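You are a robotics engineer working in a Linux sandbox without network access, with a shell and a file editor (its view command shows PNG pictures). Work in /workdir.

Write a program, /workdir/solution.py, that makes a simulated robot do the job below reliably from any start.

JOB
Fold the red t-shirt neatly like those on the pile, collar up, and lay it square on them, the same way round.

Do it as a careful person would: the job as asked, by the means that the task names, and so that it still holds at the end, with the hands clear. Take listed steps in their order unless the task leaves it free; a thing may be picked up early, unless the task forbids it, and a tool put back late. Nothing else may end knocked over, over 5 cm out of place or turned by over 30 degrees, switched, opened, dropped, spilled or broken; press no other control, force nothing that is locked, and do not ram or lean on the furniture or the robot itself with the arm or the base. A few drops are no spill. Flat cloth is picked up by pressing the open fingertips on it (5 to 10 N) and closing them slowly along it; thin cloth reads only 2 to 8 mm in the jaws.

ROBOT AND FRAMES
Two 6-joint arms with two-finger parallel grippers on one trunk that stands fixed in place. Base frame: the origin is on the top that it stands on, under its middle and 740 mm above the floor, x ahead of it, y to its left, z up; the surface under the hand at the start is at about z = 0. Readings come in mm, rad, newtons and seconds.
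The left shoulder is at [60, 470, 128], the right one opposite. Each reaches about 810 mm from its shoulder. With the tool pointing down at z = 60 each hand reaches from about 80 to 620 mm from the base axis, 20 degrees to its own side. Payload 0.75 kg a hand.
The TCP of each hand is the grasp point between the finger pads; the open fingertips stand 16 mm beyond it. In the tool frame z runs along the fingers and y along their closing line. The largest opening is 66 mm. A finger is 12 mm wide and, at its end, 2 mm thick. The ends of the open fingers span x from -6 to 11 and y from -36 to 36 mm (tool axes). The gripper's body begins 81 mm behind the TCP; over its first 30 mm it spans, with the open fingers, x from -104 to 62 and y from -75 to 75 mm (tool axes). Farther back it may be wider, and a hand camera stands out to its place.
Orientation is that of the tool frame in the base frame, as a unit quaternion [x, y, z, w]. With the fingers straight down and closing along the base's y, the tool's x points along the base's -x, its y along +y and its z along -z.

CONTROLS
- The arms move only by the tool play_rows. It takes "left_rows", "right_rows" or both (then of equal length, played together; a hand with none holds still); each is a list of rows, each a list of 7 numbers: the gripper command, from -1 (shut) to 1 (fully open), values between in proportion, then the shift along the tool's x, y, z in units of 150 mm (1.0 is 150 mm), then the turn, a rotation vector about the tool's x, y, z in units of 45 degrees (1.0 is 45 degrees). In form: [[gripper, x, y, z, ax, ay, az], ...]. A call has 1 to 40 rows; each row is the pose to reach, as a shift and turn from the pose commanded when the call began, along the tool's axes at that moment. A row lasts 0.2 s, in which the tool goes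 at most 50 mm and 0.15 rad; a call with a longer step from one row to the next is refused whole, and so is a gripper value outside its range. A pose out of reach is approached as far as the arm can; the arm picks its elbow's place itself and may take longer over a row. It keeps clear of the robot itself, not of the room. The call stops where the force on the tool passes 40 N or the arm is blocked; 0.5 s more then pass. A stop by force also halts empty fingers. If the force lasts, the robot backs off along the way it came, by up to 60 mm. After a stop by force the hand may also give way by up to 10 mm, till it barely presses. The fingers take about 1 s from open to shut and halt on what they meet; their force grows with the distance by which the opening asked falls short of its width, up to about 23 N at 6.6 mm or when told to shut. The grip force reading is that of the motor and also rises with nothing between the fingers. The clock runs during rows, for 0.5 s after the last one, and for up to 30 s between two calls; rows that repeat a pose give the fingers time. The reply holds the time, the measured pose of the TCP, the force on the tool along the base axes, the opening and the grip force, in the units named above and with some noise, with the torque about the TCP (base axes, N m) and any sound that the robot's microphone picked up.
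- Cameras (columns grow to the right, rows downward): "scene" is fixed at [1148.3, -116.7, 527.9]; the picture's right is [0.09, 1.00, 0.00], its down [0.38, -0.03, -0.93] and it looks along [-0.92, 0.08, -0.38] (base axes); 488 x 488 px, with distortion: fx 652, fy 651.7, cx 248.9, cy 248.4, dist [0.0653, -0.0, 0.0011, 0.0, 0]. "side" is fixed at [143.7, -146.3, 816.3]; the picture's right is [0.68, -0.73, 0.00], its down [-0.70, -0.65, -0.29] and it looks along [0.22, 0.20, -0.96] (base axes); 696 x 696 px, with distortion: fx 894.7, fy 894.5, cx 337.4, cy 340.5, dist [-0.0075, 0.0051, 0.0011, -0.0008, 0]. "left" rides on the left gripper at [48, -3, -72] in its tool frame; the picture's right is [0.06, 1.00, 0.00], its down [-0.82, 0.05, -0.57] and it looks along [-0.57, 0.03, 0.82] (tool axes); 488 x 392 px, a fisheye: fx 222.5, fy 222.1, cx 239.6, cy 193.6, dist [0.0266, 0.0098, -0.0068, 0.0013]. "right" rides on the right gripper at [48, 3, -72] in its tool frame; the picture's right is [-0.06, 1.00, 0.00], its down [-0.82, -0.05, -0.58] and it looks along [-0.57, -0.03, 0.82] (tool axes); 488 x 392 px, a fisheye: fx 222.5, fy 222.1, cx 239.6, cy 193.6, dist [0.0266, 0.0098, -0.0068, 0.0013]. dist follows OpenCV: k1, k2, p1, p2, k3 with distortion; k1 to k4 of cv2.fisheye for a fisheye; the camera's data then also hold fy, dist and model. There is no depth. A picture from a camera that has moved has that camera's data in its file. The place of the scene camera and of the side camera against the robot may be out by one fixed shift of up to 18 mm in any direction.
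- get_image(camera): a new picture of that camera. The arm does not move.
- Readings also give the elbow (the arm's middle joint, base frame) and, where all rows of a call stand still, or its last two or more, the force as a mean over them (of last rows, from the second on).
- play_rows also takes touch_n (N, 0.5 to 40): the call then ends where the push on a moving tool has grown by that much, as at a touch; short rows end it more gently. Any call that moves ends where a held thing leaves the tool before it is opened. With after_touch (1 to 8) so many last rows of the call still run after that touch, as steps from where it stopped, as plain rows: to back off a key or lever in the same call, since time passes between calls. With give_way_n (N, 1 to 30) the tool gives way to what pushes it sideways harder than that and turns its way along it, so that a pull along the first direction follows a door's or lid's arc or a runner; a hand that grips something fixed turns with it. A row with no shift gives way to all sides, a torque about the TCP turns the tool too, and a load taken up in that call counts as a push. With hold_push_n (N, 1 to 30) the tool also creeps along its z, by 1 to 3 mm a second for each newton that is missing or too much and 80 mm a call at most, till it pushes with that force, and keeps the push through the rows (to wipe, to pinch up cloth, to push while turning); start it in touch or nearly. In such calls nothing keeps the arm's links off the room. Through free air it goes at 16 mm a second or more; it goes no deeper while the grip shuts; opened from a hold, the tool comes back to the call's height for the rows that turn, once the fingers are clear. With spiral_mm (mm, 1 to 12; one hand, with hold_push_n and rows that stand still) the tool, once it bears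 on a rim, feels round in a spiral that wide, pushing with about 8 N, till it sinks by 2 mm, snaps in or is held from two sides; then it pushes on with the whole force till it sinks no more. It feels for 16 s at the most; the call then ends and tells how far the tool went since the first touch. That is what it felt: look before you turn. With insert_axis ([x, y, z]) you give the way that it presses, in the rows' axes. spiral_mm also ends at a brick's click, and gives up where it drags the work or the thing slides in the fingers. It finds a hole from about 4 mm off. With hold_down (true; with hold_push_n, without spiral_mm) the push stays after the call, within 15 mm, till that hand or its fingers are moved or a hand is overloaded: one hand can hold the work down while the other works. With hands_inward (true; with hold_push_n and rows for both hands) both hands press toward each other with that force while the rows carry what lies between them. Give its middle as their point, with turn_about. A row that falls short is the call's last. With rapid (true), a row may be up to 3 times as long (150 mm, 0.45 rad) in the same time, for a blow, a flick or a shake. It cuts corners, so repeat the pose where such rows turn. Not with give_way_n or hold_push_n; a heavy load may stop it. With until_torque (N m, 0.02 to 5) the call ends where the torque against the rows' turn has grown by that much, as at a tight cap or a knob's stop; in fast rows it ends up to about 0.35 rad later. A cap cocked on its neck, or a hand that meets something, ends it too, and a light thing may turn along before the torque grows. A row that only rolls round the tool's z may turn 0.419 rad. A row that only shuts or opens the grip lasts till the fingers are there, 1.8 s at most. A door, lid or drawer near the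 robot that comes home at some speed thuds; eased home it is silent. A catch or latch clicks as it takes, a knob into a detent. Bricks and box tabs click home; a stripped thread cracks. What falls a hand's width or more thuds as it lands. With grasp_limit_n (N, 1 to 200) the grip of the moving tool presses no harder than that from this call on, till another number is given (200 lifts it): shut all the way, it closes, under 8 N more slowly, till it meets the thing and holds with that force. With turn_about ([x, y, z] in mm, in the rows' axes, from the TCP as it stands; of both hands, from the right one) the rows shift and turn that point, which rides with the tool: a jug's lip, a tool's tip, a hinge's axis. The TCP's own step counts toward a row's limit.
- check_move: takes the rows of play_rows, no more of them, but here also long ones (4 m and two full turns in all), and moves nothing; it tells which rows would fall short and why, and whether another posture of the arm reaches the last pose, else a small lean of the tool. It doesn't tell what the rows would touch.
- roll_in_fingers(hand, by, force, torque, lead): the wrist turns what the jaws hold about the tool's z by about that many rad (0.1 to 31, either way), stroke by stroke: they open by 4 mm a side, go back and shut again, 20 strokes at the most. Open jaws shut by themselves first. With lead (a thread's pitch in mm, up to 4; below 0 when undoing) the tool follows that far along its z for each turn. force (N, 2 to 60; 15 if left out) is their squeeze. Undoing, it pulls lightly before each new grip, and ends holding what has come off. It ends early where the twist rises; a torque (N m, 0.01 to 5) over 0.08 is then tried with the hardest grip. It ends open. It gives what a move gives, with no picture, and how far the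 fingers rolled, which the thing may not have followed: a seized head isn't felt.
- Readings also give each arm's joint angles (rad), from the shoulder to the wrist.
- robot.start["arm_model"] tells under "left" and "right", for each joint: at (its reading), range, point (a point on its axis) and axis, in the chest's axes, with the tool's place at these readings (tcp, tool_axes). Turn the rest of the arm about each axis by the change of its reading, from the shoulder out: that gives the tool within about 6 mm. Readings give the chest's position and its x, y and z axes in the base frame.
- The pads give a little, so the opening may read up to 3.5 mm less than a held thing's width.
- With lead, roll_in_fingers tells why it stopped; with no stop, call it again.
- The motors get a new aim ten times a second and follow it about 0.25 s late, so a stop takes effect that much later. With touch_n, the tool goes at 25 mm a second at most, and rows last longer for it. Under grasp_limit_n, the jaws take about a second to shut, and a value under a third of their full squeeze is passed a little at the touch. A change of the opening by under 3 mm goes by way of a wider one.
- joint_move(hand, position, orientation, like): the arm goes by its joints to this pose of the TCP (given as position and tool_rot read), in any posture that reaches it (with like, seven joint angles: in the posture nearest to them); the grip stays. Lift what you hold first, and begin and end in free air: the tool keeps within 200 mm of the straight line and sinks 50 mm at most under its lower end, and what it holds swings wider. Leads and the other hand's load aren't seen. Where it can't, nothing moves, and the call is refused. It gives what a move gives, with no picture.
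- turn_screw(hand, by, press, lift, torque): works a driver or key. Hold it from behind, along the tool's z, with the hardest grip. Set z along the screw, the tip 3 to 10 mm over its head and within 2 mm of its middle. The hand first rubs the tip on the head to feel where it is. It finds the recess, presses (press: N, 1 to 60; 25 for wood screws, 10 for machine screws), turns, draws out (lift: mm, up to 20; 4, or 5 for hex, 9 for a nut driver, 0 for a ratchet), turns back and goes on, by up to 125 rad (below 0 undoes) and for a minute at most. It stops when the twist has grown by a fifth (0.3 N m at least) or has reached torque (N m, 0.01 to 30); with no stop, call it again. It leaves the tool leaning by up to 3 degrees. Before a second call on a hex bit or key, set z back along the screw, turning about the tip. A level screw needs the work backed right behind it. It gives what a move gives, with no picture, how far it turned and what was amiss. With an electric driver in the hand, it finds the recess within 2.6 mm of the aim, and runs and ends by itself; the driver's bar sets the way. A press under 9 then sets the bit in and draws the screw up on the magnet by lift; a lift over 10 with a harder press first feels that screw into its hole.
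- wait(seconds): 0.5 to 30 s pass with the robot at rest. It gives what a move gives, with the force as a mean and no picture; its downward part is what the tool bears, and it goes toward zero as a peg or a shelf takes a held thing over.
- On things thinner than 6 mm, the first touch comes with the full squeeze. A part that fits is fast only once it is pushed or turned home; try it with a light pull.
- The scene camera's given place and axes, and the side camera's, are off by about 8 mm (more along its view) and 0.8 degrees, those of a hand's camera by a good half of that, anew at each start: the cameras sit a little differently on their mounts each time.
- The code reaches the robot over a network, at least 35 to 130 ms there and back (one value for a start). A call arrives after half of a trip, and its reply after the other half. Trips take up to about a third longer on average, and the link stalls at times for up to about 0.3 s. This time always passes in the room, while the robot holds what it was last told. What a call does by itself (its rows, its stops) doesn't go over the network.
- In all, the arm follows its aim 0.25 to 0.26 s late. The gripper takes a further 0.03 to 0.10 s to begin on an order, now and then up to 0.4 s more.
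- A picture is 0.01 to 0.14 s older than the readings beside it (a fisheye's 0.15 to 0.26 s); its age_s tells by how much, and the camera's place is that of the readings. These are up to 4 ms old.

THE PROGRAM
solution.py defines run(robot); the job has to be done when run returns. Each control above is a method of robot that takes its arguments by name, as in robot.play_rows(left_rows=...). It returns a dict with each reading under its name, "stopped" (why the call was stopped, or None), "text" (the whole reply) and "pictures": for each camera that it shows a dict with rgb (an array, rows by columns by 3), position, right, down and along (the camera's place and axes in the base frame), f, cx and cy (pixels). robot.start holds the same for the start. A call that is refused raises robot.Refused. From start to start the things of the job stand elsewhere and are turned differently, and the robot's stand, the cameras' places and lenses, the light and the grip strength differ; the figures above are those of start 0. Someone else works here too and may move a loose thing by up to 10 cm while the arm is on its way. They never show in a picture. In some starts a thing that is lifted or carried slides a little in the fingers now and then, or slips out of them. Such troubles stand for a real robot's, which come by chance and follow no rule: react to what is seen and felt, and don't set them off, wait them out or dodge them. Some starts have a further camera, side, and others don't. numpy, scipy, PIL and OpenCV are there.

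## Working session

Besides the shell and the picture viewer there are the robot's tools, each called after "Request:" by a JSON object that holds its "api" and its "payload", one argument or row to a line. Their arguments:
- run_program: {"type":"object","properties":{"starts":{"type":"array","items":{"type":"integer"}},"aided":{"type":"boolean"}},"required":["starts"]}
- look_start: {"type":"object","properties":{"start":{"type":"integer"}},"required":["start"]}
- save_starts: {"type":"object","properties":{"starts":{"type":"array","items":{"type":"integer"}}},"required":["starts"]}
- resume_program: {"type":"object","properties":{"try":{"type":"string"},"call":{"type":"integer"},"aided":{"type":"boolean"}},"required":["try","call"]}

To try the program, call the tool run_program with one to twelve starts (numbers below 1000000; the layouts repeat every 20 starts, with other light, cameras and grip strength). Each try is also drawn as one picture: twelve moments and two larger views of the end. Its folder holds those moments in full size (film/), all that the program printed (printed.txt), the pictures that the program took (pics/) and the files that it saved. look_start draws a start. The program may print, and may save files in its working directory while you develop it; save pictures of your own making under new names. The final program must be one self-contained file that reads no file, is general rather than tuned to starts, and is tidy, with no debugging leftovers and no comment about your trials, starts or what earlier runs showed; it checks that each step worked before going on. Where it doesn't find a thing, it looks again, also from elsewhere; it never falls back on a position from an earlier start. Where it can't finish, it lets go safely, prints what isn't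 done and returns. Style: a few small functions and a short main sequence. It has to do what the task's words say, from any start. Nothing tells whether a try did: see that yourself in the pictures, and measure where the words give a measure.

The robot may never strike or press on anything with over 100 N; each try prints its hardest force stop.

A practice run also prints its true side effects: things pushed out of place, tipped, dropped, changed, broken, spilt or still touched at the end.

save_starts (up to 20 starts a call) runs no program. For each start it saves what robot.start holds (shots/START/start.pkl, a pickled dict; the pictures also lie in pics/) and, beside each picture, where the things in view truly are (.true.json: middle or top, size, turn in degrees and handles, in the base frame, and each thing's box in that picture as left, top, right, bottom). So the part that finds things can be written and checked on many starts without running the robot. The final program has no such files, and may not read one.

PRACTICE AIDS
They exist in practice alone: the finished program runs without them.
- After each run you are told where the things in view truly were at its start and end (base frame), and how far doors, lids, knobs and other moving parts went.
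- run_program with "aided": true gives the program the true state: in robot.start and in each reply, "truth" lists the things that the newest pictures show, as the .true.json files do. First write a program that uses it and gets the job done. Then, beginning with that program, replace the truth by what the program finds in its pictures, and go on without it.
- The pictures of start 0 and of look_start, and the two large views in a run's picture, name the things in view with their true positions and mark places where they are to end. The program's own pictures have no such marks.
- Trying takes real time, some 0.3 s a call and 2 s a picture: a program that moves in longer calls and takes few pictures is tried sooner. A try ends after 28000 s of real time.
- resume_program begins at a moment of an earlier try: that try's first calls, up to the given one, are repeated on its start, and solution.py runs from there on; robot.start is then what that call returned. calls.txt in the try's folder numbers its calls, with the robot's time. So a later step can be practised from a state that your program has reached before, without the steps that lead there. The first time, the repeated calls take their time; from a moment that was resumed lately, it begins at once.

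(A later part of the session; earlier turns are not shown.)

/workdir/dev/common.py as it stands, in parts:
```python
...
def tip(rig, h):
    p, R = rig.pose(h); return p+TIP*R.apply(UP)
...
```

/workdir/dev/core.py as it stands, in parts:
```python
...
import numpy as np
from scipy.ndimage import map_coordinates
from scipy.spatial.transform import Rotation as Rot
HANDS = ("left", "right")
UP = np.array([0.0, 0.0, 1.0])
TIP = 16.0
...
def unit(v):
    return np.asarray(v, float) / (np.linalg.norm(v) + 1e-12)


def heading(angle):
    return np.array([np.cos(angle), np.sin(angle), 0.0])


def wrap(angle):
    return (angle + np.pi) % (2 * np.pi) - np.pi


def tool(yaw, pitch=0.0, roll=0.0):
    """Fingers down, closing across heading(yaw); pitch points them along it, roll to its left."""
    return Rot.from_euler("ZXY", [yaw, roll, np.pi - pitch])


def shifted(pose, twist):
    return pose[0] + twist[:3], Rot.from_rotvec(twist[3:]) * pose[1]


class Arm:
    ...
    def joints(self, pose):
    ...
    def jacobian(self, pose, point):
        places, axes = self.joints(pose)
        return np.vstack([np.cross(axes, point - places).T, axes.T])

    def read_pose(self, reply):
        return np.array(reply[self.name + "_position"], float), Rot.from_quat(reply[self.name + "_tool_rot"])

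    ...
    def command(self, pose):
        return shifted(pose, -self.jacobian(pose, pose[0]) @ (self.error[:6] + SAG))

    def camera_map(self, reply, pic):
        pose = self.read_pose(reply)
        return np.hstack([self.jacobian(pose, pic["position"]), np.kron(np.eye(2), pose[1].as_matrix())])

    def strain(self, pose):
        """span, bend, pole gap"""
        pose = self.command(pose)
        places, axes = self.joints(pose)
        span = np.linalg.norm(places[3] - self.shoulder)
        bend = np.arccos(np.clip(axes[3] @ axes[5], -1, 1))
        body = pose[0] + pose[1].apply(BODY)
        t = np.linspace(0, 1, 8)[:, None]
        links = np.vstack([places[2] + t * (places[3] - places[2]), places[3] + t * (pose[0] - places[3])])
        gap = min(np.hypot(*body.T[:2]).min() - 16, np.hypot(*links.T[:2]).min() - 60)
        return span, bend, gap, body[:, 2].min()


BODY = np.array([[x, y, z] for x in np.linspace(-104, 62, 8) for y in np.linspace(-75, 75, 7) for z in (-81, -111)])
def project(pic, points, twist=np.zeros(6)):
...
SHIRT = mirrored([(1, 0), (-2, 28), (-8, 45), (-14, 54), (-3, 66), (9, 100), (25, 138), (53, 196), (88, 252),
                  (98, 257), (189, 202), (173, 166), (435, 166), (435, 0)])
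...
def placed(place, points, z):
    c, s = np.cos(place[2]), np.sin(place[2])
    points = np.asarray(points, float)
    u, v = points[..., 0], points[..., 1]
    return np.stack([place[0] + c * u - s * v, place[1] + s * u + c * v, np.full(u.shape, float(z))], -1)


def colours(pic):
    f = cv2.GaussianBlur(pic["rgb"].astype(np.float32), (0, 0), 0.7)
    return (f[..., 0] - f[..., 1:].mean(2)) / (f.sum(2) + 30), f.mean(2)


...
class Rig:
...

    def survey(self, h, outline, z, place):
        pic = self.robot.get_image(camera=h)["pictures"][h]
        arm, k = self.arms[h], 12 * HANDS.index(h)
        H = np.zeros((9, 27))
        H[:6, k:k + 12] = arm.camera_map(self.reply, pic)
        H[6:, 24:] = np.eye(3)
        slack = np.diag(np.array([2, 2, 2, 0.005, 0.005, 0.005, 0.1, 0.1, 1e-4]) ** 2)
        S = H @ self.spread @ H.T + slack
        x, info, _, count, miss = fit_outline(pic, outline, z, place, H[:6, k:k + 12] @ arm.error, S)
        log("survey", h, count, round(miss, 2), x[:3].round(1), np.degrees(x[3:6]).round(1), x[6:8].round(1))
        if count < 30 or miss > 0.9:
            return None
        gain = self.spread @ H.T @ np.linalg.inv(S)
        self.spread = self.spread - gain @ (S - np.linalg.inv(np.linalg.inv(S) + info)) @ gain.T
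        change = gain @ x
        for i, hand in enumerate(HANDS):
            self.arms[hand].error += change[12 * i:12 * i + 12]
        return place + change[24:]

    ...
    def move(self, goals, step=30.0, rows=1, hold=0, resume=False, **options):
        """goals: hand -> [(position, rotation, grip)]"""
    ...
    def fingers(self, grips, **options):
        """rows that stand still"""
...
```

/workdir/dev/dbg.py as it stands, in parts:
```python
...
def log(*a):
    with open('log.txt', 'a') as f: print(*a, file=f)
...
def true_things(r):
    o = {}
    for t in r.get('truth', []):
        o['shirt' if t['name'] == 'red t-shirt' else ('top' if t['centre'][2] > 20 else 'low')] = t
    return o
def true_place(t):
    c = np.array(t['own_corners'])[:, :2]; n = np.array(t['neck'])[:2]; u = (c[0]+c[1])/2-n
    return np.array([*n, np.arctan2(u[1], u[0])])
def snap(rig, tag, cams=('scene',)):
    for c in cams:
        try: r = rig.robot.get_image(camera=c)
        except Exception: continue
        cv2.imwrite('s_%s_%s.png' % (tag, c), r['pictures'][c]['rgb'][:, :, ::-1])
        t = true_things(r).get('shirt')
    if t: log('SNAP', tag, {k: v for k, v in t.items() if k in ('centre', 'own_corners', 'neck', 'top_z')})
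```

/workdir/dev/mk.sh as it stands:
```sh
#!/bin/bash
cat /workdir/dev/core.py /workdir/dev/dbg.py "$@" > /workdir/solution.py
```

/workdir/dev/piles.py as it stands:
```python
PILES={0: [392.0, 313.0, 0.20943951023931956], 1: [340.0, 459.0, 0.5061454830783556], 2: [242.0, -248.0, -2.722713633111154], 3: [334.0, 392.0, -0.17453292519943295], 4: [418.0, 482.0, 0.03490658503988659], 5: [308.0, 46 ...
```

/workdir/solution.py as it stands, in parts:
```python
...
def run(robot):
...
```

View /workdir/view/a.png

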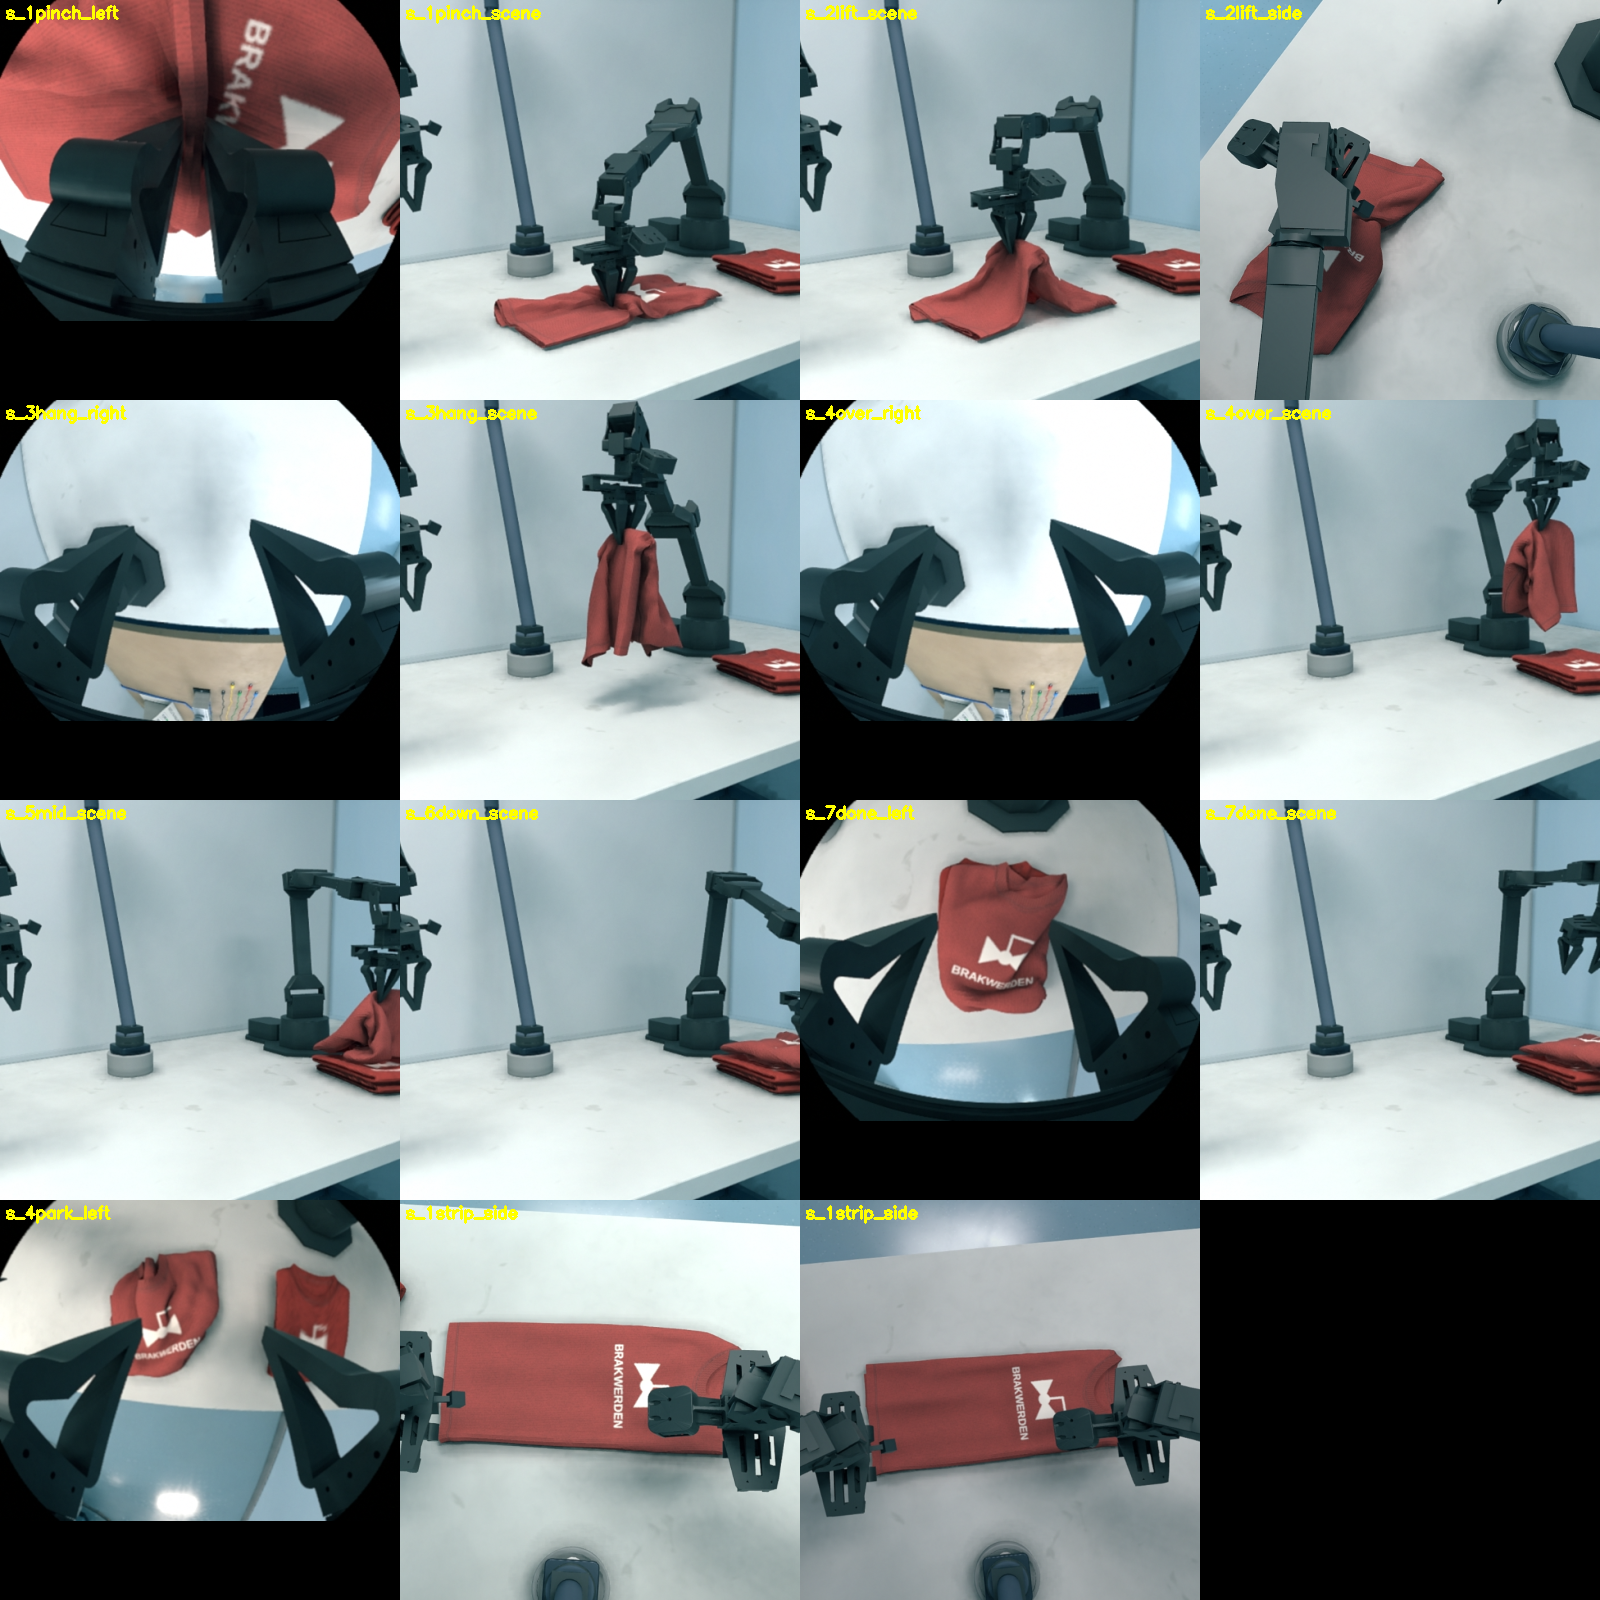

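```bash
cd /workdir; python3 - <<'E'
import re
s=open('dev/core.py').read()
a=s.index('    def strain(self, pose):'); b=s.index('BODY = ')
s=s[:a]+'''    def margins(self, pose):
        """Room left to each limit of the arm, in mm or degrees."""
        pose = self.command(pose)
        places, axes = self.joints(pose)
        body = pose[0] + pose[1].apply(BODY)
        t = np.linspace(0, 1, 8)[:, None]
        links = np.vstack([places[2] + t * (places[3] - places[2]), places[3] + t * (pose[0] - places[3])])
        bend, roll, rise = np.degrees(np.arccos(np.clip(
            [axes[3] @ axes[5], axes[4] @ pose[1].apply([0, 1, 0]), unit(places[2] - places[1])[2]], -1, 1)))
        return np.array([588 - np.linalg.norm(places[3] - self.shoulder), 121 - bend, bend - 12, 165 - roll, 77 - rise,
                         np.hypot(*body.T[:2]).min() - 36, np.hypot(*links.T[:2]).min() - 80, body[:, 2].min() - 20])

    def strain(self, pose):
        return float((np.minimum(self.margins(pose), 0) ** 2).sum()) / 16

    def reach(self, tip, rotation):
        """The pose with the fingertips at tip, leaned from the rotation no more than the arm needs."""
        side = np.cross(unit((tip - self.shoulder) * [1, 1, 0]), UP)
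        best = None
        for lean in sorted(np.radians(np.arange(-30, 81, 2.5)), key=abs):
            pose = at_tip(tip, Rot.from_rotvec(lean * side) * rotation)
            strain = self.strain(pose)
            if best is None or strain < best[0] - 0.05:
                best = strain, pose
            if strain < 0.05:
                break
        return best[1]


def at_tip(point, rotation):
    return point - TIP * rotation.apply(UP), rotation


'''+s[b:]
open('dev/core.py','w').write(s)
E
cat > dev/mock.py <<'E'
"""Kinematic dry run: python3 dev/mock.py [layouts]"""
import sys, pickle, json, numpy as np
from scipy.spatial.transform import Rotation as Rot
from scipy.spatial.distance import cdist
def box(x,y,z,n=5): return np.array([[a,b,c] for a in np.linspace(*x,n) for b in np.linspace(*y,n) for c in np.linspace(*z,3)])
HAND=np.vstack([box((-35,35),(-75,75),(-81,-111)),box((-104,-35),(-30,30),(-81,-140)),box((35,62),(-15,15),(-65,-100),3),box((-30,30),(-30,30),(-111,-230),3),box((-8,12),(-36,36),(-60,16),3)])
class Mock:
    class Refused(Exception): pass
    def __init__(s, S, layout):
        s.S=S; s.start=pickle.load(open(f'/workdir/shots/{layout}/start.pkl','rb'))
        s.start['truth']=json.load(open(f'/workdir/shots/{layout}/pics/000_side.true.json'))
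        if isinstance(s.start['truth'],dict): s.start['truth']=s.start['truth']['things']
        s.r={k:v for k,v in s.start.items() if k not in('pictures','arm_model')}
        s.arms={h:S.Arm(h,s.start) for h in S.HANDS}; s.n=0; s.bad=[]; s.mock=True; s.rows=0
        s.cmd={h:s.arms[h].command(s.arms[h].read_pose(s.r)) for h in S.HANDS}
    def true(s,h):
        a=s.arms[h]; p=s.cmd[h]
        return s.S.shifted(p,a.jacobian(p,p[0])@s.S.SAG)
    def play_rows(s,left_rows=None,right_rows=None,**k):
        s.n+=1; rows={h:r for h,r in(('left',left_rows),('right',right_rows)) if r}
        base=dict(s.cmd); worst={}
        n=len(next(iter(rows.values()))); s.rows+=n; assert n<=40
        for i in range(n):
            for h,r in rows.items():
                r=np.array(r[i]); p0,R0=base[h]
                new=(p0+R0.apply(r[1:4]*150),R0*Rot.from_rotvec(r[4:]*np.pi/4))
                d=np.linalg.norm(new[0]-s.cmd[h][0]); a=(s.cmd[h][1].inv()*new[1]).magnitude()
                if d>50 or a>0.15: worst[h[0]+' step']=(i,round(d),round(a,2))
                s.cmd[h]=new; s.r[h+'_grip_width']=max(4.,33*(r[0]+1))
                m=s.arms[h].margins(s.true(h))
                for nm,v,tol in zip(('span','bend','straight','roll','rise','bodypole','linkpole','low'),m,(6,2,4,4,1.5,6,8,8)):
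                    if v<-tol and v<worst.get(h[0]+' '+nm,(0,0))[1]: worst[h[0]+' '+nm]=(i,round(v))
            g=cdist(*[s.cmd[h][0]+s.cmd[h][1].apply(HAND) for h in s.cmd]).min()
            if g<18 and g<worst.get('hands',(0,99))[1]: worst['hands']=(i,round(g))
        if worst:
            f=sys._getframe(1)
            while f.f_code.co_name in('play','move','go','fingers','carry'): f=f.f_back
            s.bad.append((f.f_code.co_name,f.f_lineno,n,worst))
        for h in rows:
            p,R=s.true(h); s.r[h+'_position']=p; s.r[h+'_tool_rot']=R.as_quat()
        s.r['t']+=0.2*n+0.5; s.r['stopped']=None
        return dict(s.r)
    def wait(s,seconds): return dict(s.r)
    def get_image(s,camera): raise RuntimeError('no pictures')
def one(l):
    import importlib.util
    sp=importlib.util.spec_from_file_location('sol','/workdir/solution.py'); S=importlib.util.module_from_spec(sp); sp.loader.exec_module(S)
    notes=[]
    S.log=lambda *a: notes.append(' '.join(map(str,a))) if a and str(a[0]).startswith('!') else None
    S.show=lambda *a:None; S.snap=lambda *a,**k:None
    m=Mock(S,l); S.mock_setup(m,l); S.run(m)
    return l,m.n,m.rows,m.bad,notes
if __name__=='__main__':
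    from multiprocessing import Pool
    import os; os.chdir('/tmp')
    for l,n,rows,bad,notes in Pool(2).imap(one,[int(a) for a in sys.argv[1:]] or range(20)):
        print('layout',l,'calls',n,'rows',rows,*notes)
        for b in bad: print('    ',*b)
E
head -c 900 shots/0/pics/000_side.true.json
```

```text
{"time_s": 0.0, "things": [{"name": "red t-shirt", "centre": [323.0, -59.0, 2.0], "corners": [[199.0, -307.0, 3.0], [548.0, -234.0, 2.0], [560.0, 99.0, 2.0], [217.0, 198.0, 3.0]], "top_z": 8.0, "own_corners": [[548.0, -234.0, 2.0], [560.0, 99.0, 2.0], [217.0, 198.0, 3.0], [199.0, -307.0, 3.0]], "lies_open": 1.0, "neck": [120.0, -51.0, 2.0], "box": [113, 131, 637, 703]}, {"name": "folded red t-shirt", "centre": [392.0, 313.0, 31.0], "size": [189.0, 229.0, 21.0], "yaw": 102.0, "tilt": 0, "foot_top_z": [21.0, 42.0], "box": [31, -14, 275, 208]}, {"name": "folded red t-shirt", "centre": [389.0, 315.0, 10.0], "size": [189.0, 229.0, 21.0], "yaw": 99.0, "tilt": 0, "foot_top_z": [-2.0, 22.0], "box": [91, 71, 279, 212]}]}
```

```bash
cd /workdir; cat > dev/see.py <<'E'


CELL = 2.0
CORNER = np.array([-150.0, -760.0])
GRID = CORNER + CELL * np.stack(np.meshgrid(np.arange(450), np.arange(760), indexing="ij"), -1)


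def table_map(view, z):
    """A picture laid onto the plane at height z: 1 on red cloth, -1 on what is bright and not red, else 0."""
    pic, twist = view
    q = project(pic, np.dstack([GRID, np.full(GRID.shape[:2], float(z))]), twist).astype(np.float32)
    red, light = (cv2.remap(m, q[..., 0], q[..., 1], cv2.INTER_LINEAR) for m in colours(pic))
    return np.where(red > 0.08, 1.0, np.where(light > 100, -1.0, 0.0)).astype(np.float32)


def local(place, points):
    d = np.asarray(points, float)[..., :2] - place[:2]
    return np.stack([d @ heading(place[2])[:2], d @ heading(place[2] + np.pi / 2)[:2]], -1)


def rim(seen, place, size):
    """Points where the red patch that covers most of the box at place borders on the table."""
    inside = (np.abs(local(place, GRID)) < np.array(size) / 2).all(-1)
    count, labels = cv2.connectedComponents(cv2.morphologyEx((seen > 0).astype(np.uint8), cv2.MORPH_OPEN, np.ones((2, 2))))
    votes = np.bincount(labels[inside], minlength=count + 1)[1:]
    patch = binary_fill_holes(np.isin(labels, 1 + np.flatnonzero(votes > 0.05 * inside.sum())))
    bare = (seen < 0) & ~patch
    return GRID[patch & ~binary_erosion(patch) & binary_dilation(bare, iterations=3)]


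def fit_box(points, place, size):
    """Returns the place of the middle, the size, and for each side the number of points on it."""
    x = np.r_[place, size].astype(float)
    start, pull = x.copy(), np.array([1e-3, 1e-3, 1.0, 0.05, 0.05])
    for scale in (40, 30, 20, 12, 8, 5, 4, 3):
        q = local(x, points)
        out = np.abs(q) - x[3:] / 2
        axis, i = out.argmax(1), np.arange(len(q))
        sign, miss = np.sign(q[i, axis]), out[i, axis]
        normal = x[2] + axis * np.pi / 2
        J = np.c_[sign * np.cos(normal), sign * np.sin(normal), sign * np.where(axis, q[:, 0], -q[:, 1]), np.eye(2)[axis] / 2]
        w = 1 / (1 + (miss / scale) ** 2) ** 2
        x += np.linalg.solve(J.T @ (J * w[:, None]) + np.diag(pull), J.T @ (w * miss) + pull * (start - x))
    return x[:3], x[3:], np.bincount((2 * axis + (sign > 0))[np.abs(miss) < 6], minlength=4)
E
python3 - <<'E'
s=open('/workdir/dev/core.py').read()
s=s.replace("from scipy.ndimage import map_coordinates","from scipy.ndimage import binary_dilation, binary_erosion, binary_fill_holes, map_coordinates")
s=s.replace('''    def survey(self, h''','''    def tip(self, h):
        position, rotation = self.pose(h)
        return position + TIP * rotation.apply(UP)

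    def view(self, h):
        pic = self.robot.get_image(camera=h)["pictures"][h]
        return pic, self.arms[h].camera_map(self.reply, pic) @ self.arms[h].error

    def survey(self, h''')
open('/workdir/dev/core.py','w').write(s)
E
cat > dev/act.py <<'E'


rad = np.radians
SIDE = {"left": 1, "right": -1}
HALF = 92.0


def yaw_of(rotation):
    y = rotation.apply([0, 1, 0])
    return np.arctan2(-y[0], y[1])


def travel(rig, goals, height=150.0, **options):
    """Free hands go up, across and down to goals: hand -> (position, rotation, grip)."""
    legs = {}
    for h, (p1, r1, grip) in goals.items():
        arm, (p0, r0) = rig.arms[h], rig.pose(h)
        a, b = (np.r_[p[:2], max(p[2], height)] for p in (p0, p1))
        out = [np.arctan2(*(p - arm.shoulder)[1::-1]) for p in (a, b)]
        turn = wrap(yaw_of(r1) - out[1]) + out[1] - wrap(yaw_of(r0) - out[0]) - out[0]
        lean = (r1 * (Rot.from_rotvec(turn * UP) * r0).inv()).as_rotvec()
        legs[h] = [(*arm.reach(a + TIP * r0.apply(UP), r0), arm.grip)]
        for f in (0.2, 0.4, 0.6, 0.8, 1):
            r = Rot.from_rotvec((f - 1) * turn * UP) * Rot.from_rotvec((f - 1) * lean) * r1
            bow = 4 * f * (1 - f) * min(abs(turn), 1.5) * 50 * SIDE[h] * np.array([0, 1, 0])
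            legs[h].append((*arm.reach(a + f * (b - a) + bow + TIP * r.apply(UP), r), grip))
        legs[h].append((p1, r1, grip))
    return rig.move(legs, step=45, hold=1, **options)


def home(h):
    return np.array([250.0, SIDE[h] * 270, 220]), tool(-SIDE[h] * rad(40)), 1.0


def best_grip(arm, point, yaw):
    out = []
    for dy in (-20, -10, 0, 10, 20):
        for pitch in range(-30, 41, 5):
            p, R = at_tip(point, tool(yaw + rad(dy), rad(pitch)))
            out.append(((pitch / 20) ** 2 + (dy / 15) ** 2 + max(arm.strain((p, R)), arm.strain((p + 40 * UP, R))), rad(dy), rad(pitch)))
    return min(out)


def plan(rig, place):
    yaw = (place[2] + np.pi / 2) % np.pi - np.pi / 2
    res = []
    for side in (1, -1):
        pts = placed(place, [(40, side * HALF), (408, side * HALF)], 2)
        for hs in (HANDS, HANDS[::-1]):
            g = [best_grip(rig.arms[h], p, yaw) for h, p in zip(hs, pts)]
            res.append((g[0][0] + g[1][0], side, hs, g))
    return min(res), yaw


def calibrate(rig, place):
    for p, yaw, pitch, roll in [([300, 130, 250], 0, -15, -15), ([280, 190, 340], -80, 20, 0), ([400, 190, 190], -90, 0, 0), ([200, 150, 200], 0, 0, 0)]:
        rig.move({h: [(np.array([p[0], p[1] * m, p[2]], float), tool(rad(yaw * m), rad(pitch), rad(roll * m)), 1.)] for h, m in SIDE.items()}, step=45, hold=1)
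        for h in HANDS:
            q = rig.survey(h, SHIRT, 3, place)
            if q is not None: place = q
    return place


def pinch(rig, grips, opening, push=7):
    """grips: hand -> (point, rotation)"""
    travel(rig, {h: (*at_tip(p + 45 * UP, R), opening) for h, (p, R) in grips.items()}, 110)
    rig.move({h: [(*at_tip(p + 3 * UP, R), opening)] for h, (p, R) in grips.items()}, step=15)
    rig.fingers({h: [opening] * 4 for h in grips}, hold_push_n=push)
    rig.fingers({h: [-1] for h in grips}, hold_push_n=push)


def carry(rig, states, grip=-1.0, **options):
    """states: [hand -> (fingertip, rotation)]"""
    return rig.move({h: [(*rig.arms[h].reach(*s[h]), grip) for s in states] for h in states[0]}, **options)


def fold_sides(rig, place, pile, P):
    (c, side, hs, g), yaw = plan(rig, place)
    log('!plan', round(c, 1), side, hs, np.degrees([x[1:] for x in g]).ravel().round())
    pts = placed(place, [(40, side * HALF), (408, side * HALF)], 2)
    pinch(rig, {h: (p, tool(yaw + x[1], x[2])) for h, p, x in zip(hs, pts, g)}, P['open'])
    a, b = (rig.tip(h) for h in hs)
    L, a0, c0 = np.hypot(*(b - a)[:2]), np.arctan2(*(b - a)[1::-1]), (a + b) / 2
    a1 = SIDE[hs[1]] * (np.pi / 2 - np.sign(np.cos(pile[2])) * rad(P['skew']))
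    turn = wrap(a1 - a0)
    strip = np.array([P['x'], np.sign(pile[1]) * min(0, abs(pile[1]) - 375), a1])

    def state(c, f):
        return {h: (c + k * L * heading(a0 + f * turn), tool(yaw + f * turn + x[1] * (1 - f), x[2] * (1 - f)))
                for h, x, k in zip(hs, g, (-0.5, 0.5))}

    def lay(*points):
        corners = [placed(strip, (0, side * (t - 107)), z) for t, z in points]
        return [state(p + f * (q - p), 1) for p, q in zip(corners, corners[1:]) for f in (1 / 3, 2 / 3, 1)]

    top, c1 = placed(strip, (0, side * 78), 365), c0 + 25 * UP
    lift = [state(c1 + f * (top - c1) + [40 * np.sin(np.pi * f) ** .5 + 10 * (1 - f), 0, 0], f) for f in np.linspace(0, .999, 9)]
    carry(rig, lift, step=25, hold=3)
    carry(rig, lay((185, 365), (-15, 175), (110, 90), (178, 22)), step=20, resume=True)
    rig.fingers({h: [-0.4] for h in hs})
    carry(rig, lay((178, 22), (190, 90))[1:], -0.4, step=25, resume=True)
    return strip


def look_at(rig, place, z=300, h=None):
    """One hand looks down on the place between its fingers."""
    h = h or ("left" if place[1] > 0 else "right")
    arm = rig.arms[h]
    out = np.arctan2(*(place[:2] - arm.shoulder[:2])[::-1])
    yaw = out + (place[2] - out + np.pi / 2) % np.pi - np.pi / 2
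    pose = arm.reach(np.r_[place[:2], z] - 20 * heading(yaw), tool(yaw, rad(-20)))
    travel(rig, {k: (*pose, 1.0) if k == h else home(k) for k in HANDS})
    return h


def measure(rig, place, size, z, tag, height=300):
    h = look_at(rig, place, height)
    view = rig.view(h)
    seen = table_map(view, z)
    points = rim(seen, place, size)
    got = fit_box(points, place, size)
    draw(view, z, got, points, tag)
    return got


def halve(rig, strip, park, P, z0=0., keep=()):
    ua = strip[2]
    mid = placed(strip, (P['u'], 0), 5)
    turn = wrap(park[2] - ua)
    side = {h: SIDE[h] * np.sign(np.cos(park[2])) for h in HANDS}

    def state(c, f):
        a = ua + f * turn
        return {h: (placed([c[0], c[1], a], (0, side[h] * W), c[2]), tool(a - side[h] * np.pi / 2, rad(22))) for h in HANDS}

    W = P['w']
    pinch(rig, state(mid, 0), P['open2'])
    c0 = (rig.tip('left') + rig.tip('right')) / 2
    W = np.hypot(*(rig.tip('left') - rig.tip('right'))[:2]) / 2
    snap(rig, '2pinch', ('scene',))
    top, c1 = placed(park, (-118, 0), z0 + 262), np.r_[c0[:2], 230]
    carry(rig, [state(c0 + f * (c1 - c0), 0) for f in (.2, .6, 1)] + [state(c1 + (top - c1) * f, f) for f in np.linspace(0, 1, 7)[1:]], step=25, hold=3)
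    snap(rig, '3hang', ('scene',))
    a, b = placed(park, (-100, 0), z0 + 225), placed(park, (104, 0), z0 + 28)
    carry(rig, [state(a + f * (b - a), 1) for f in np.linspace(0, 1, 6)], step=20, resume=True)
    hs = [h for h in HANDS if h not in keep]
    rig.fingers({h: [-0.3] for h in hs})
    carry(rig, [{h: state(placed(park, (115, 0), z0 + 100), 1)[h] for h in hs}], -0.3, step=25, resume=True)
E
cat >> dev/dbg.py <<'E'
def draw(view, z, got, points, tag):
    pic, twist = view
    place, size, n = got
    log('MEAS', tag, place[:2].round(1), np.degrees(place[2]).round(1), size.round(1), n)
    pickle.dump(view, open('v_%s.pkl' % tag, 'wb'))
    g = np.stack(np.meshgrid(np.arange(-260, 260.), np.arange(-170, 170.), indexing='ij'), -1)
    q = project(pic, placed(place, g, z), twist).astype(np.float32)
    im = cv2.remap(pic['rgb'][:, :, ::-1].copy(), q[..., 0], q[..., 1], cv2.INTER_CUBIC)
    for u, v in local(place, points).astype(int): cv2.circle(im, (int(v)+170, int(u)+260), 0, (0, 255, 0))
    cv2.rectangle(im, (int(170-size[1]/2), int(260-size[0]/2)), (int(170+size[1]/2), int(260+size[0]/2)), (255, 0, 0))
    cv2.imwrite('m_%s.png' % tag, im)
LAY = {(55, -25): 9, (67, 67): 3, (55, 22): 13, (106, 102): 17, (83, -41): 12, (83, -4): 18, (59, 63): 11, (101, 53): 7, (120, -51): 0, (68, 17): 1, (444, 235): 2, (64, 111): 4, (60, 1): 5, (82, 32): 6, (73, -154): 8, (63, 53): 10, (93, 34): 14, (62, 60): 15, (78, 65): 16, (88, -187): 19}
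E
cat > dev/e6.py <<'E'
def mock_setup(m, l):
    global measure
    Rig.survey = lambda self, h, o, z, place: None
    def measure(rig, place, size, z, tag, height=300):
        look_at(rig, place, height); return place, np.array(size), None
def begin(robot):
    T = true_things(robot.start); rig = Rig(robot)
    tp = true_place(T['shirt']); s = LAY[(int(tp[0]), int(tp[1]))]
    pile = np.array(PILES[s])
    place = calibrate(rig, tp+[3, -3, 0.01])
    log('layout', s, 'place error', (place-tp)[:2].round(1), np.degrees(place[2]-tp[2]).round(1))
    pickle.dump({h: a.error for h, a in rig.arms.items()}, open('cal.pkl', 'wb'))
    return rig, s, place, pile
def drag(rig, h, frame0, frame1, at, yaw, way, op=0.6):
    R = tool(frame0[2]+yaw)
    pinch(rig, {h: (placed(frame0, at, 15), R)}, op)
    a, b = rig.tip(h), placed(frame1, at, 60)
    turn = wrap(frame1[2]-frame0[2])
    carry(rig, [{h: (np.r_[(a+f*(b-a))[:2], z], tool(frame0[2]+yaw+f*turn))} for f, z in way[:2]], step=15)
    snap(rig, '6climb', ('scene', 'right'))
    carry(rig, [{h: (np.r_[(a+f*(b-a))[:2], z], tool(frame0[2]+yaw+f*turn))} for f, z in way[2:]], step=15, resume=True)
    rig.fingers({h: [-0.2]})
    carry(rig, [{h: (b+[0, 10, 50], tool(frame1[2]+yaw))}], -0.2, step=25, resume=True)
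def run(robot):
    rig, s, place, pile = begin(robot)
    P = dict(open=0.6, skew=30, x=300, w=70, u=-4, open2=0.5)
    strip = fold_sides(rig, place, pile, P)
    strip, size, _ = measure(rig, strip, (445, 184), 6, '1strip', 330)
    P['w'] = size[1]/2-21
    h = 'left' if pile[1] > 0 else 'right'; sv = SIDE[h]*np.sign(np.cos(pile[2]))
    if s in (8, 2):
        halve(rig, strip, pile, P, 42.)
    elif s in (19, 11, 18):
        off = {19: (-120, -110), 11: (-150, -150), 18: (-170, -180)}[s]
        park = np.r_[placed(pile, off, 0)[:2], pile[2]]
        halve(rig, strip, park, P, 35. if s == 19 else 15., keep=(h,))
        travel(rig, {'right': (np.array([300., -50, 200]), tool(rad(70), rad(10)), 1.)})
        snap(rig, '5grip', ('scene', 'right'))
        R = rig.aim[h][1]; a, b = rig.tip(h), placed(pile, (104, P['w']), 62)
        carry(rig, [{h: (np.r_[(a+f*(b-a))[:2], z], R)} for f, z in ((.15, 75), (.5, 75), (1, 62))], step=15)
        rig.fingers({h: [-0.2]})
        carry(rig, [{h: (b+[10, 10, 50], R)}], -0.2, step=25, resume=True)
    else:
        park = np.r_[placed(pile, (0, -sv*225), 0)[:2], pile[2]]
        if park[1] > 200: park[:2] -= (park[1]-200)*np.array([0, 1.])
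        park[0] = min(park[0], 340)
        halve(rig, strip, park, P)
        park, size, _ = measure(rig, park, (225, 184), 15, '4packet')
        travel(rig, {'right': (np.array([300., -80, 200]), tool(rad(70), rad(10)), 1.)})
        v, H, yaw, op = {9: (20, 70, 0, .6), 3: (20, 110, 0, .6), 13: (35, 90, 0, 1.), 12: (15, 85, -90, 1.), 7: (20, 140, 0, .6), 0: (50, 100, 0, 1.)}.get(s, (20, 90, 0, .6))
        drag(rig, h, park, pile, (0, sv*(size[1]/2-v)), rad(yaw), [(0.08, H), (0.45, H), (0.7, 70), (1, 62)], op)
    measure(rig, pile, (229, 189), 50, '9done', 280)
    snap(rig, '9done', ('scene', 'right'))
E
dev/mk.sh dev/see.py dev/act.py dev/piles.py dev/e6.py; time python3 dev/mock.py
```

```text
layout 0 calls 32 rows 293 !plan 2.0 1 ('right', 'left') [  0.   0. -10.  25.]
layout 1 calls 32 rows 315 !plan 0.0 -1 ('left', 'right') [0. 0. 0. 0.]
     halve 511 18 {'r span': (17, -15), 'r rise': (17, -6), 'r low': (17, -18)}
     halve 513 1 {'r span': (0, -15), 'r rise': (0, -6), 'r low': (0, -18)}
     halve 514 3 {'r span': (0, -8)}
layout 2 calls 22 rows 263 !plan 0.6 1 ('left', 'right') [  0.   0.   0. -15.]
     travel 394 27 {'r span': (25, -68)}
     pinch 433 3 {'r span': (0, -65), 'r rise': (2, -5)}
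     pinch 434 4 {'r span': (3, -61), 'r rise': (0, -5)}
     pinch 435 1 {'r span': (0, -61), 'r rise': (0, -5)}
     halve 508 32 {'r span': (0, -40), 'r rise': (0, -4)}
     halve 514 3 {'l linkpole': (2, -10)}
     travel 394 18 {'l linkpole': (0, -10), 'l bodypole': (4, -9)}
layout 3 calls 32 rows 305 !plan 0.0 -1 ('left', 'right') [0. 0. 0. 0.]
layout 4 calls 32 rows 312 !plan 1.0 -1 ('left', 'right') [ 0.  0.  0. 20.]
layout 5 calls 32 rows 300 !plan 0.0 1 ('right', 'left') [0. 0. 0. 0.]
     halve 508 32 {'r linkpole': (31, -49)}
     halve 511 18 {'r linkpole': (0, -45)}
layout 6 calls 32 rows 319 !plan 0.2 -1 ('left', 'right') [ 0.  0.  0. 10.]
layout 7 calls 32 rows 313 !plan 1.6 -1 ('left', 'right') [ 0.  0.  0. 25.]
layout 8 calls 22 rows 234 !plan 1.0 1 ('right', 'left') [  0. -20.   0.   0.]
layout 9 calls 32 rows 292 !plan 0.0 1 ('right', 'left') [0. 0. 0. 0.]
layout 10 calls 32 rows 307 !plan 0.6 -1 ('left', 'right') [ 0.  0.  0. 15.]
layout 11 calls 26 rows 286 !plan 0.3 -1 ('left', 'right') [ 0.  0.  0. 10.]
     halve 508 35 {'r linkpole': (31, -55)}
     halve 511 18 {'r linkpole': (0, -52)}
layout 12 calls 32 rows 304 !plan 0.0 1 ('right', 'left') [0. 0. 0. 0.]
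layout 13 calls 32 rows 307 !plan 0.6 -1 ('left', 'right') [ 0.  0.  0. 15.]
layout 14 calls 32 rows 307 !plan 0.4 -1 ('left', 'right') [ 0.  0.  0. 10.]
layout 15 calls 32 rows 310 !plan 0.6 -1 ('left', 'right') [ 0.  0.  0. 15.]
layout 16 calls 32 rows 312 !plan 1.4 -1 ('left', 'right') [ 0.  0. 10. 20.]
layout 17 calls 32 rows 299 !plan 2.0 -1 ('right', 'left') [  0.   0. -10.  25.]
layout 18 calls 26 rows 268 !plan 0.0 1 ('right', 'left') [0. 0. 0. 0.]
layout 19 calls 26 rows 291 !plan 0.6 1 ('left', 'right') [ 0.  0.  0. 15.]
     halve 508 36 {'r bodypole': (28, -12), 'r straight': (31, -9)}
     halve 511 22 {'r straight': (0, -7)}
real	0m9.540s
user	0m17.824s
sys	0m0.270s
```

```bash
cd /workdir; sed -i 's/off = {19: (-120, -110), 11: (-150, -150), 18: (-170, -180)}/off = {19: (-60, -100), 11: (-20, -200), 18: (-130, -210)}/' dev/e6.py; dev/mk.sh dev/see.py dev/act.py dev/piles.py dev/e6.py; python3 dev/mock.py 19 11 18
```

```text
layout 19 calls 26 rows 279 !plan 0.6 1 ('left', 'right') [ 0.  0.  0. 15.]
layout 11 calls 26 rows 277 !plan 0.3 -1 ('left', 'right') [ 0.  0.  0. 10.]
layout 18 calls 26 rows 267 !plan 0.0 1 ('right', 'left') [0. 0. 0. 0.]
```

Request:
{"api": "run_program", "payload": {
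  "starts": [8,19,11,18,9,3,13,12,7,0],
  "aided": true
}}

```text
start 8: the program ran to its end; ended at 74 s after 36 calls; force stops 0; side effects: none; picture: runs/008_start8/film.png
truly, at the start (base frame, mm): red t-shirt middle [266.0, -91.0, 2.0], its own corners (two of the hem, then the upper outer ends) [[538.0, -178.0, 2.0], [435.0, 139.0, 2.0], [79.0, 114.0, 3.0], [235.0, -366.0, 3.0]], the middle of its top edge [73.0, -154.0, 2.0], 100% lying open; folded red t-shirt middle [268.0, 295.0, 31.0], turned 94.0 degrees; folded red t-shirt middle [266.0, 301.0, 10.0], turned 92.0 degrees
truly, at the end (base frame, mm): red t-shirt middle [289.0, 302.0, 57.0], its own corners (two of the hem, then the upper outer ends) [[213.0, 254.0, 51.0], [212.0, 386.0, 45.0], [212.0, 313.0, 43.0], [244.0, 291.0, 54.0]], the middle of its top edge [175.0, 305.0, 43.0], 30% lying open; folded red t-shirt middle [268.0, 295.0, 31.0], turned 94.0 degrees; folded red t-shirt middle [266.0, 301.0, 10.0], turned 92.0 degrees

start 19: the program ran to its end; ended at 86 s after 42 calls; force stops 0; side effects: none; picture: runs/008_start19/film.png
truly, at the start (base frame, mm): red t-shirt middle [287.0, -149.0, 2.0], its own corners (two of the hem, then the upper outer ends) [[546.0, -269.0, 2.0], [483.0, 58.0, 2.0], [127.0, 77.0, 3.0], [222.0, -418.0, 3.0]], the middle of its top edge [88.0, -187.0, 2.0], 100% lying open; folded red t-shirt middle [313.0, 364.0, 31.0], turned 95.0 degrees; folded red t-shirt middle [311.0, 370.0, 10.0], turned 92.0 degrees
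truly, at the end (base frame, mm): red t-shirt middle [362.0, 337.0, 44.0], its own corners (two of the hem, then the upper outer ends) [[309.0, 263.0, 10.0], [267.0, 381.0, 49.0], [321.0, 286.0, 52.0], [297.0, 299.0, 46.0]], the middle of its top edge [245.0, 307.0, 43.0], 31% lying open; folded red t-shirt middle [322.0, 383.0, 31.0], turned 105.0 degrees; folded red t-shirt middle [316.0, 376.0, 10.0], turned 97.0 degrees

start 11: the program ran to its end; ended at 79 s after 42 calls; force stops 0; side effects: none; picture: runs/008_start11/film.png
truly, at the start (base frame, mm): red t-shirt middle [262.0, 60.0, 2.0], its own corners (two of the hem, then the upper outer ends) [[491.0, -109.0, 2.0], [495.0, 224.0, 2.0], [150.0, 314.0, 3.0], [144.0, -191.0, 3.0]], the middle of its top edge [59.0, 63.0, 2.0], 100% lying open; folded red t-shirt middle [327.0, 384.0, 31.0], turned 79.0 degrees; folded red t-shirt middle [330.0, 396.0, 10.0], turned 76.0 degrees
truly, at the end (base frame, mm): red t-shirt middle [440.0, 317.0, 28.0], its own corners (two of the hem, then the upper outer ends) [[402.0, 223.0, 11.0], [365.0, 295.0, 5.0], [396.0, 286.0, 16.0], [387.0, 276.0, 25.0]], the middle of its top edge [349.0, 254.0, 7.0], 26% lying open; folded red t-shirt middle [338.0, 434.0, 31.0], turned 118.0 degrees; folded red t-shirt middle [339.0, 421.0, 10.0], turned 103.0 degrees

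start 18: the program ran to its end; ended at 84 s after 42 calls; force stops 0; side effects: none; picture: runs/008_start18/film.png
truly, at the start (base frame, mm): red t-shirt middle [285.0, 16.0, 2.0], its own corners (two of the hem, then the upper outer ends) [[532.0, -126.0, 2.0], [499.0, 205.0, 2.0], [146.0, 256.0, 3.0], [196.0, -246.0, 3.0]], the middle of its top edge [83.0, -4.0, 2.0], 100% lying open; folded red t-shirt middle [312.0, 417.0, 31.0], turned 107.0 degrees; folded red t-shirt middle [310.0, 421.0, 10.0], turned 105.0 degrees
truly, at the end (base frame, mm): red t-shirt middle [388.0, 406.0, 37.0], its own corners (two of the hem, then the upper outer ends) [[347.0, 301.0, 10.0], [320.0, 350.0, 35.0], [379.0, 355.0, 34.0], [361.0, 362.0, 49.0]], the middle of its top edge [297.0, 350.0, 24.0], 27% lying open; folded red t-shirt middle [315.0, 484.0, 31.0], turned 128.0 degrees; folded red t-shirt middle [317.0, 468.0, 10.0], turned 118.0 degrees

start 9: the program ran to its end; ended at 90 s after 49 calls; force stops 0; side effects: none; picture: runs/008_start9/film.png
truly, at the start (base frame, mm): red t-shirt middle [258.0, -15.0, 2.0], its own corners (two of the hem, then the upper outer ends) [[497.0, -171.0, 2.0], [481.0, 162.0, 2.0], [131.0, 231.0, 3.0], [155.0, -273.0, 3.0]], the middle of its top edge [55.0, -25.0, 2.0], 100% lying open; folded red t-shirt middle [344.0, 394.0, 31.0], turned 70.0 degrees; folded red t-shirt middle [349.0, 399.0, 10.0], turned 68.0 degrees
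truly, at the end (base frame, mm): red t-shirt middle [341.0, 391.0, 46.0], its own corners (two of the hem, then the upper outer ends) [[236.0, 372.0, 16.0], [303.0, 473.0, 46.0], [279.0, 392.0, 50.0], [282.0, 397.0, 49.0]], the middle of its top edge [238.0, 440.0, 44.0], 27% lying open; folded red t-shirt middle [357.0, 453.0, 31.0], turned 71.0 degrees; folded red t-shirt middle [356.0, 430.0, 10.0], turned 67.0 degrees

start 3: the program ran to its end; ended at 98 s after 49 calls; force stops 0; side effects: none; picture: runs/008_start3/film.png
truly, at the start (base frame, mm): red t-shirt middle [269.0, 44.0, 2.0], its own corners (two of the hem, then the upper outer ends) [[480.0, -148.0, 2.0], [518.0, 182.0, 2.0], [184.0, 308.0, 3.0], [126.0, -194.0, 3.0]], the middle of its top edge [67.0, 67.0, 2.0], 100% lying open; folded red t-shirt middle [334.0, 392.0, 31.0], turned 80.0 degrees; folded red t-shirt middle [337.0, 405.0, 10.0], turned 78.0 degrees
truly, at the end (base frame, mm): red t-shirt middle [347.0, 388.0, 49.0], its own corners (two of the hem, then the upper outer ends) [[249.0, 289.0, 9.0], [305.0, 464.0, 43.0], [281.0, 434.0, 55.0], [264.0, 355.0, 43.0]], the middle of its top edge [243.0, 410.0, 43.0], 29% lying open; folded red t-shirt middle [337.0, 444.0, 31.0], turned 85.0 degrees; folded red t-shirt middle [338.0, 422.0, 10.0], turned 79.0 degrees

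start 13: the program ran to its end; ended at 93 s after 49 calls; force stops 0; side effects: none; picture: runs/008_start13/film.png
truly, at the start (base frame, mm): red t-shirt middle [257.0, 45.0, 2.0], its own corners (two of the hem, then the upper outer ends) [[506.0, -93.0, 2.0], [467.0, 238.0, 2.0], [113.0, 283.0, 3.0], [173.0, -219.0, 3.0]], the middle of its top edge [55.0, 22.0, 2.0], 100% lying open; folded red t-shirt middle [329.0, 444.0, 31.0], turned 92.0 degrees; folded red t-shirt middle [329.0, 452.0, 10.0], turned 89.0 degrees
truly, at the end (base frame, mm): red t-shirt middle [332.0, 446.0, 49.0], its own corners (two of the hem, then the upper outer ends) [[237.0, 390.0, 44.0], [271.0, 503.0, 53.0], [294.0, 488.0, 49.0], [280.0, 459.0, 48.0]], the middle of its top edge [221.0, 446.0, 43.0], 27% lying open; folded red t-shirt middle [320.0, 495.0, 31.0], turned 93.0 degrees; folded red t-shirt middle [325.0, 481.0, 10.0], turned 90.0 degrees

start 12: the program ran to its end; ended at 95 s after 49 calls; force stops 0; side effects: none; picture: runs/008_start12/film.png
truly, at the start (base frame, mm): red t-shirt middle [282.0, 0.0, 2.0], its own corners (two of the hem, then the upper outer ends) [[542.0, -117.0, 2.0], [476.0, 209.0, 2.0], [119.0, 224.0, 3.0], [220.0, -270.0, 3.0]], the middle of its top edge [83.0, -41.0, 2.0], 100% lying open; folded red t-shirt middle [394.0, 402.0, 31.0], turned 94.0 degrees; folded red t-shirt middle [392.0, 408.0, 10.0], turned 91.0 degrees
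truly, at the end (base frame, mm): red t-shirt middle [362.0, 401.0, 39.0], its own corners (two of the hem, then the upper outer ends) [[262.0, 377.0, 5.0], [350.0, 435.0, 28.0], [297.0, 414.0, 30.0], [317.0, 413.0, 33.0]], the middle of its top edge [262.0, 444.0, 14.0], 22% lying open; folded red t-shirt middle [426.0, 514.0, 31.0], turned 63.0 degrees; folded red t-shirt middle [406.0, 474.0, 10.0], turned 75.0 degrees

start 7: the program ran to its end; ended at 93 s after 49 calls; force stops 0; side effects: none; picture: runs/008_start7/film.png
truly, at the start (base frame, mm): red t-shirt middle [304.0, 62.0, 2.0], its own corners (two of the hem, then the upper outer ends) [[542.0, -95.0, 2.0], [528.0, 238.0, 2.0], [178.0, 309.0, 3.0], [200.0, -195.0, 3.0]], the middle of its top edge [101.0, 53.0, 2.0], 100% lying open; folded red t-shirt middle [346.0, 432.0, 31.0], turned 83.0 degrees; folded red t-shirt middle [349.0, 447.0, 10.0], turned 80.0 degrees
truly, at the end (base frame, mm): red t-shirt middle [362.0, 431.0, 47.0], its own corners (two of the hem, then the upper outer ends) [[285.0, 383.0, 32.0], [310.0, 483.0, 43.0], [297.0, 458.0, 50.0], [280.0, 430.0, 43.0]], the middle of its top edge [241.0, 444.0, 43.0], 30% lying open; folded red t-shirt middle [346.0, 480.0, 31.0], turned 89.0 degrees; folded red t-shirt middle [349.0, 472.0, 10.0], turned 84.0 degrees

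start 0: the program ran to its end; ended at 93 s after 49 calls; force stops 0; side effects: none; picture: runs/008_start0/film.png
truly, at the start (base frame, mm): red t-shirt middle [323.0, -59.0, 2.0], its own corners (two of the hem, then the upper outer ends) [[548.0, -234.0, 2.0], [560.0, 99.0, 2.0], [217.0, 198.0, 3.0], [199.0, -307.0, 3.0]], the middle of its top edge [120.0, -51.0, 2.0], 100% lying open; folded red t-shirt middle [392.0, 313.0, 31.0], turned 102.0 degrees; folded red t-shirt middle [389.0, 315.0, 10.0], turned 99.0 degrees
truly, at the end (base frame, mm): red t-shirt middle [387.0, 316.0, 49.0], its own corners (two of the hem, then the upper outer ends) [[293.0, 236.0, 11.0], [285.0, 367.0, 49.0], [348.0, 316.0, 51.0], [339.0, 300.0, 47.0]], the middle of its top edge [281.0, 321.0, 61.0], 26% lying open; folded red t-shirt middle [403.0, 370.0, 31.0], turned 101.0 degrees; folded red t-shirt middle [398.0, 357.0, 10.0], turned 99.0 degrees
```

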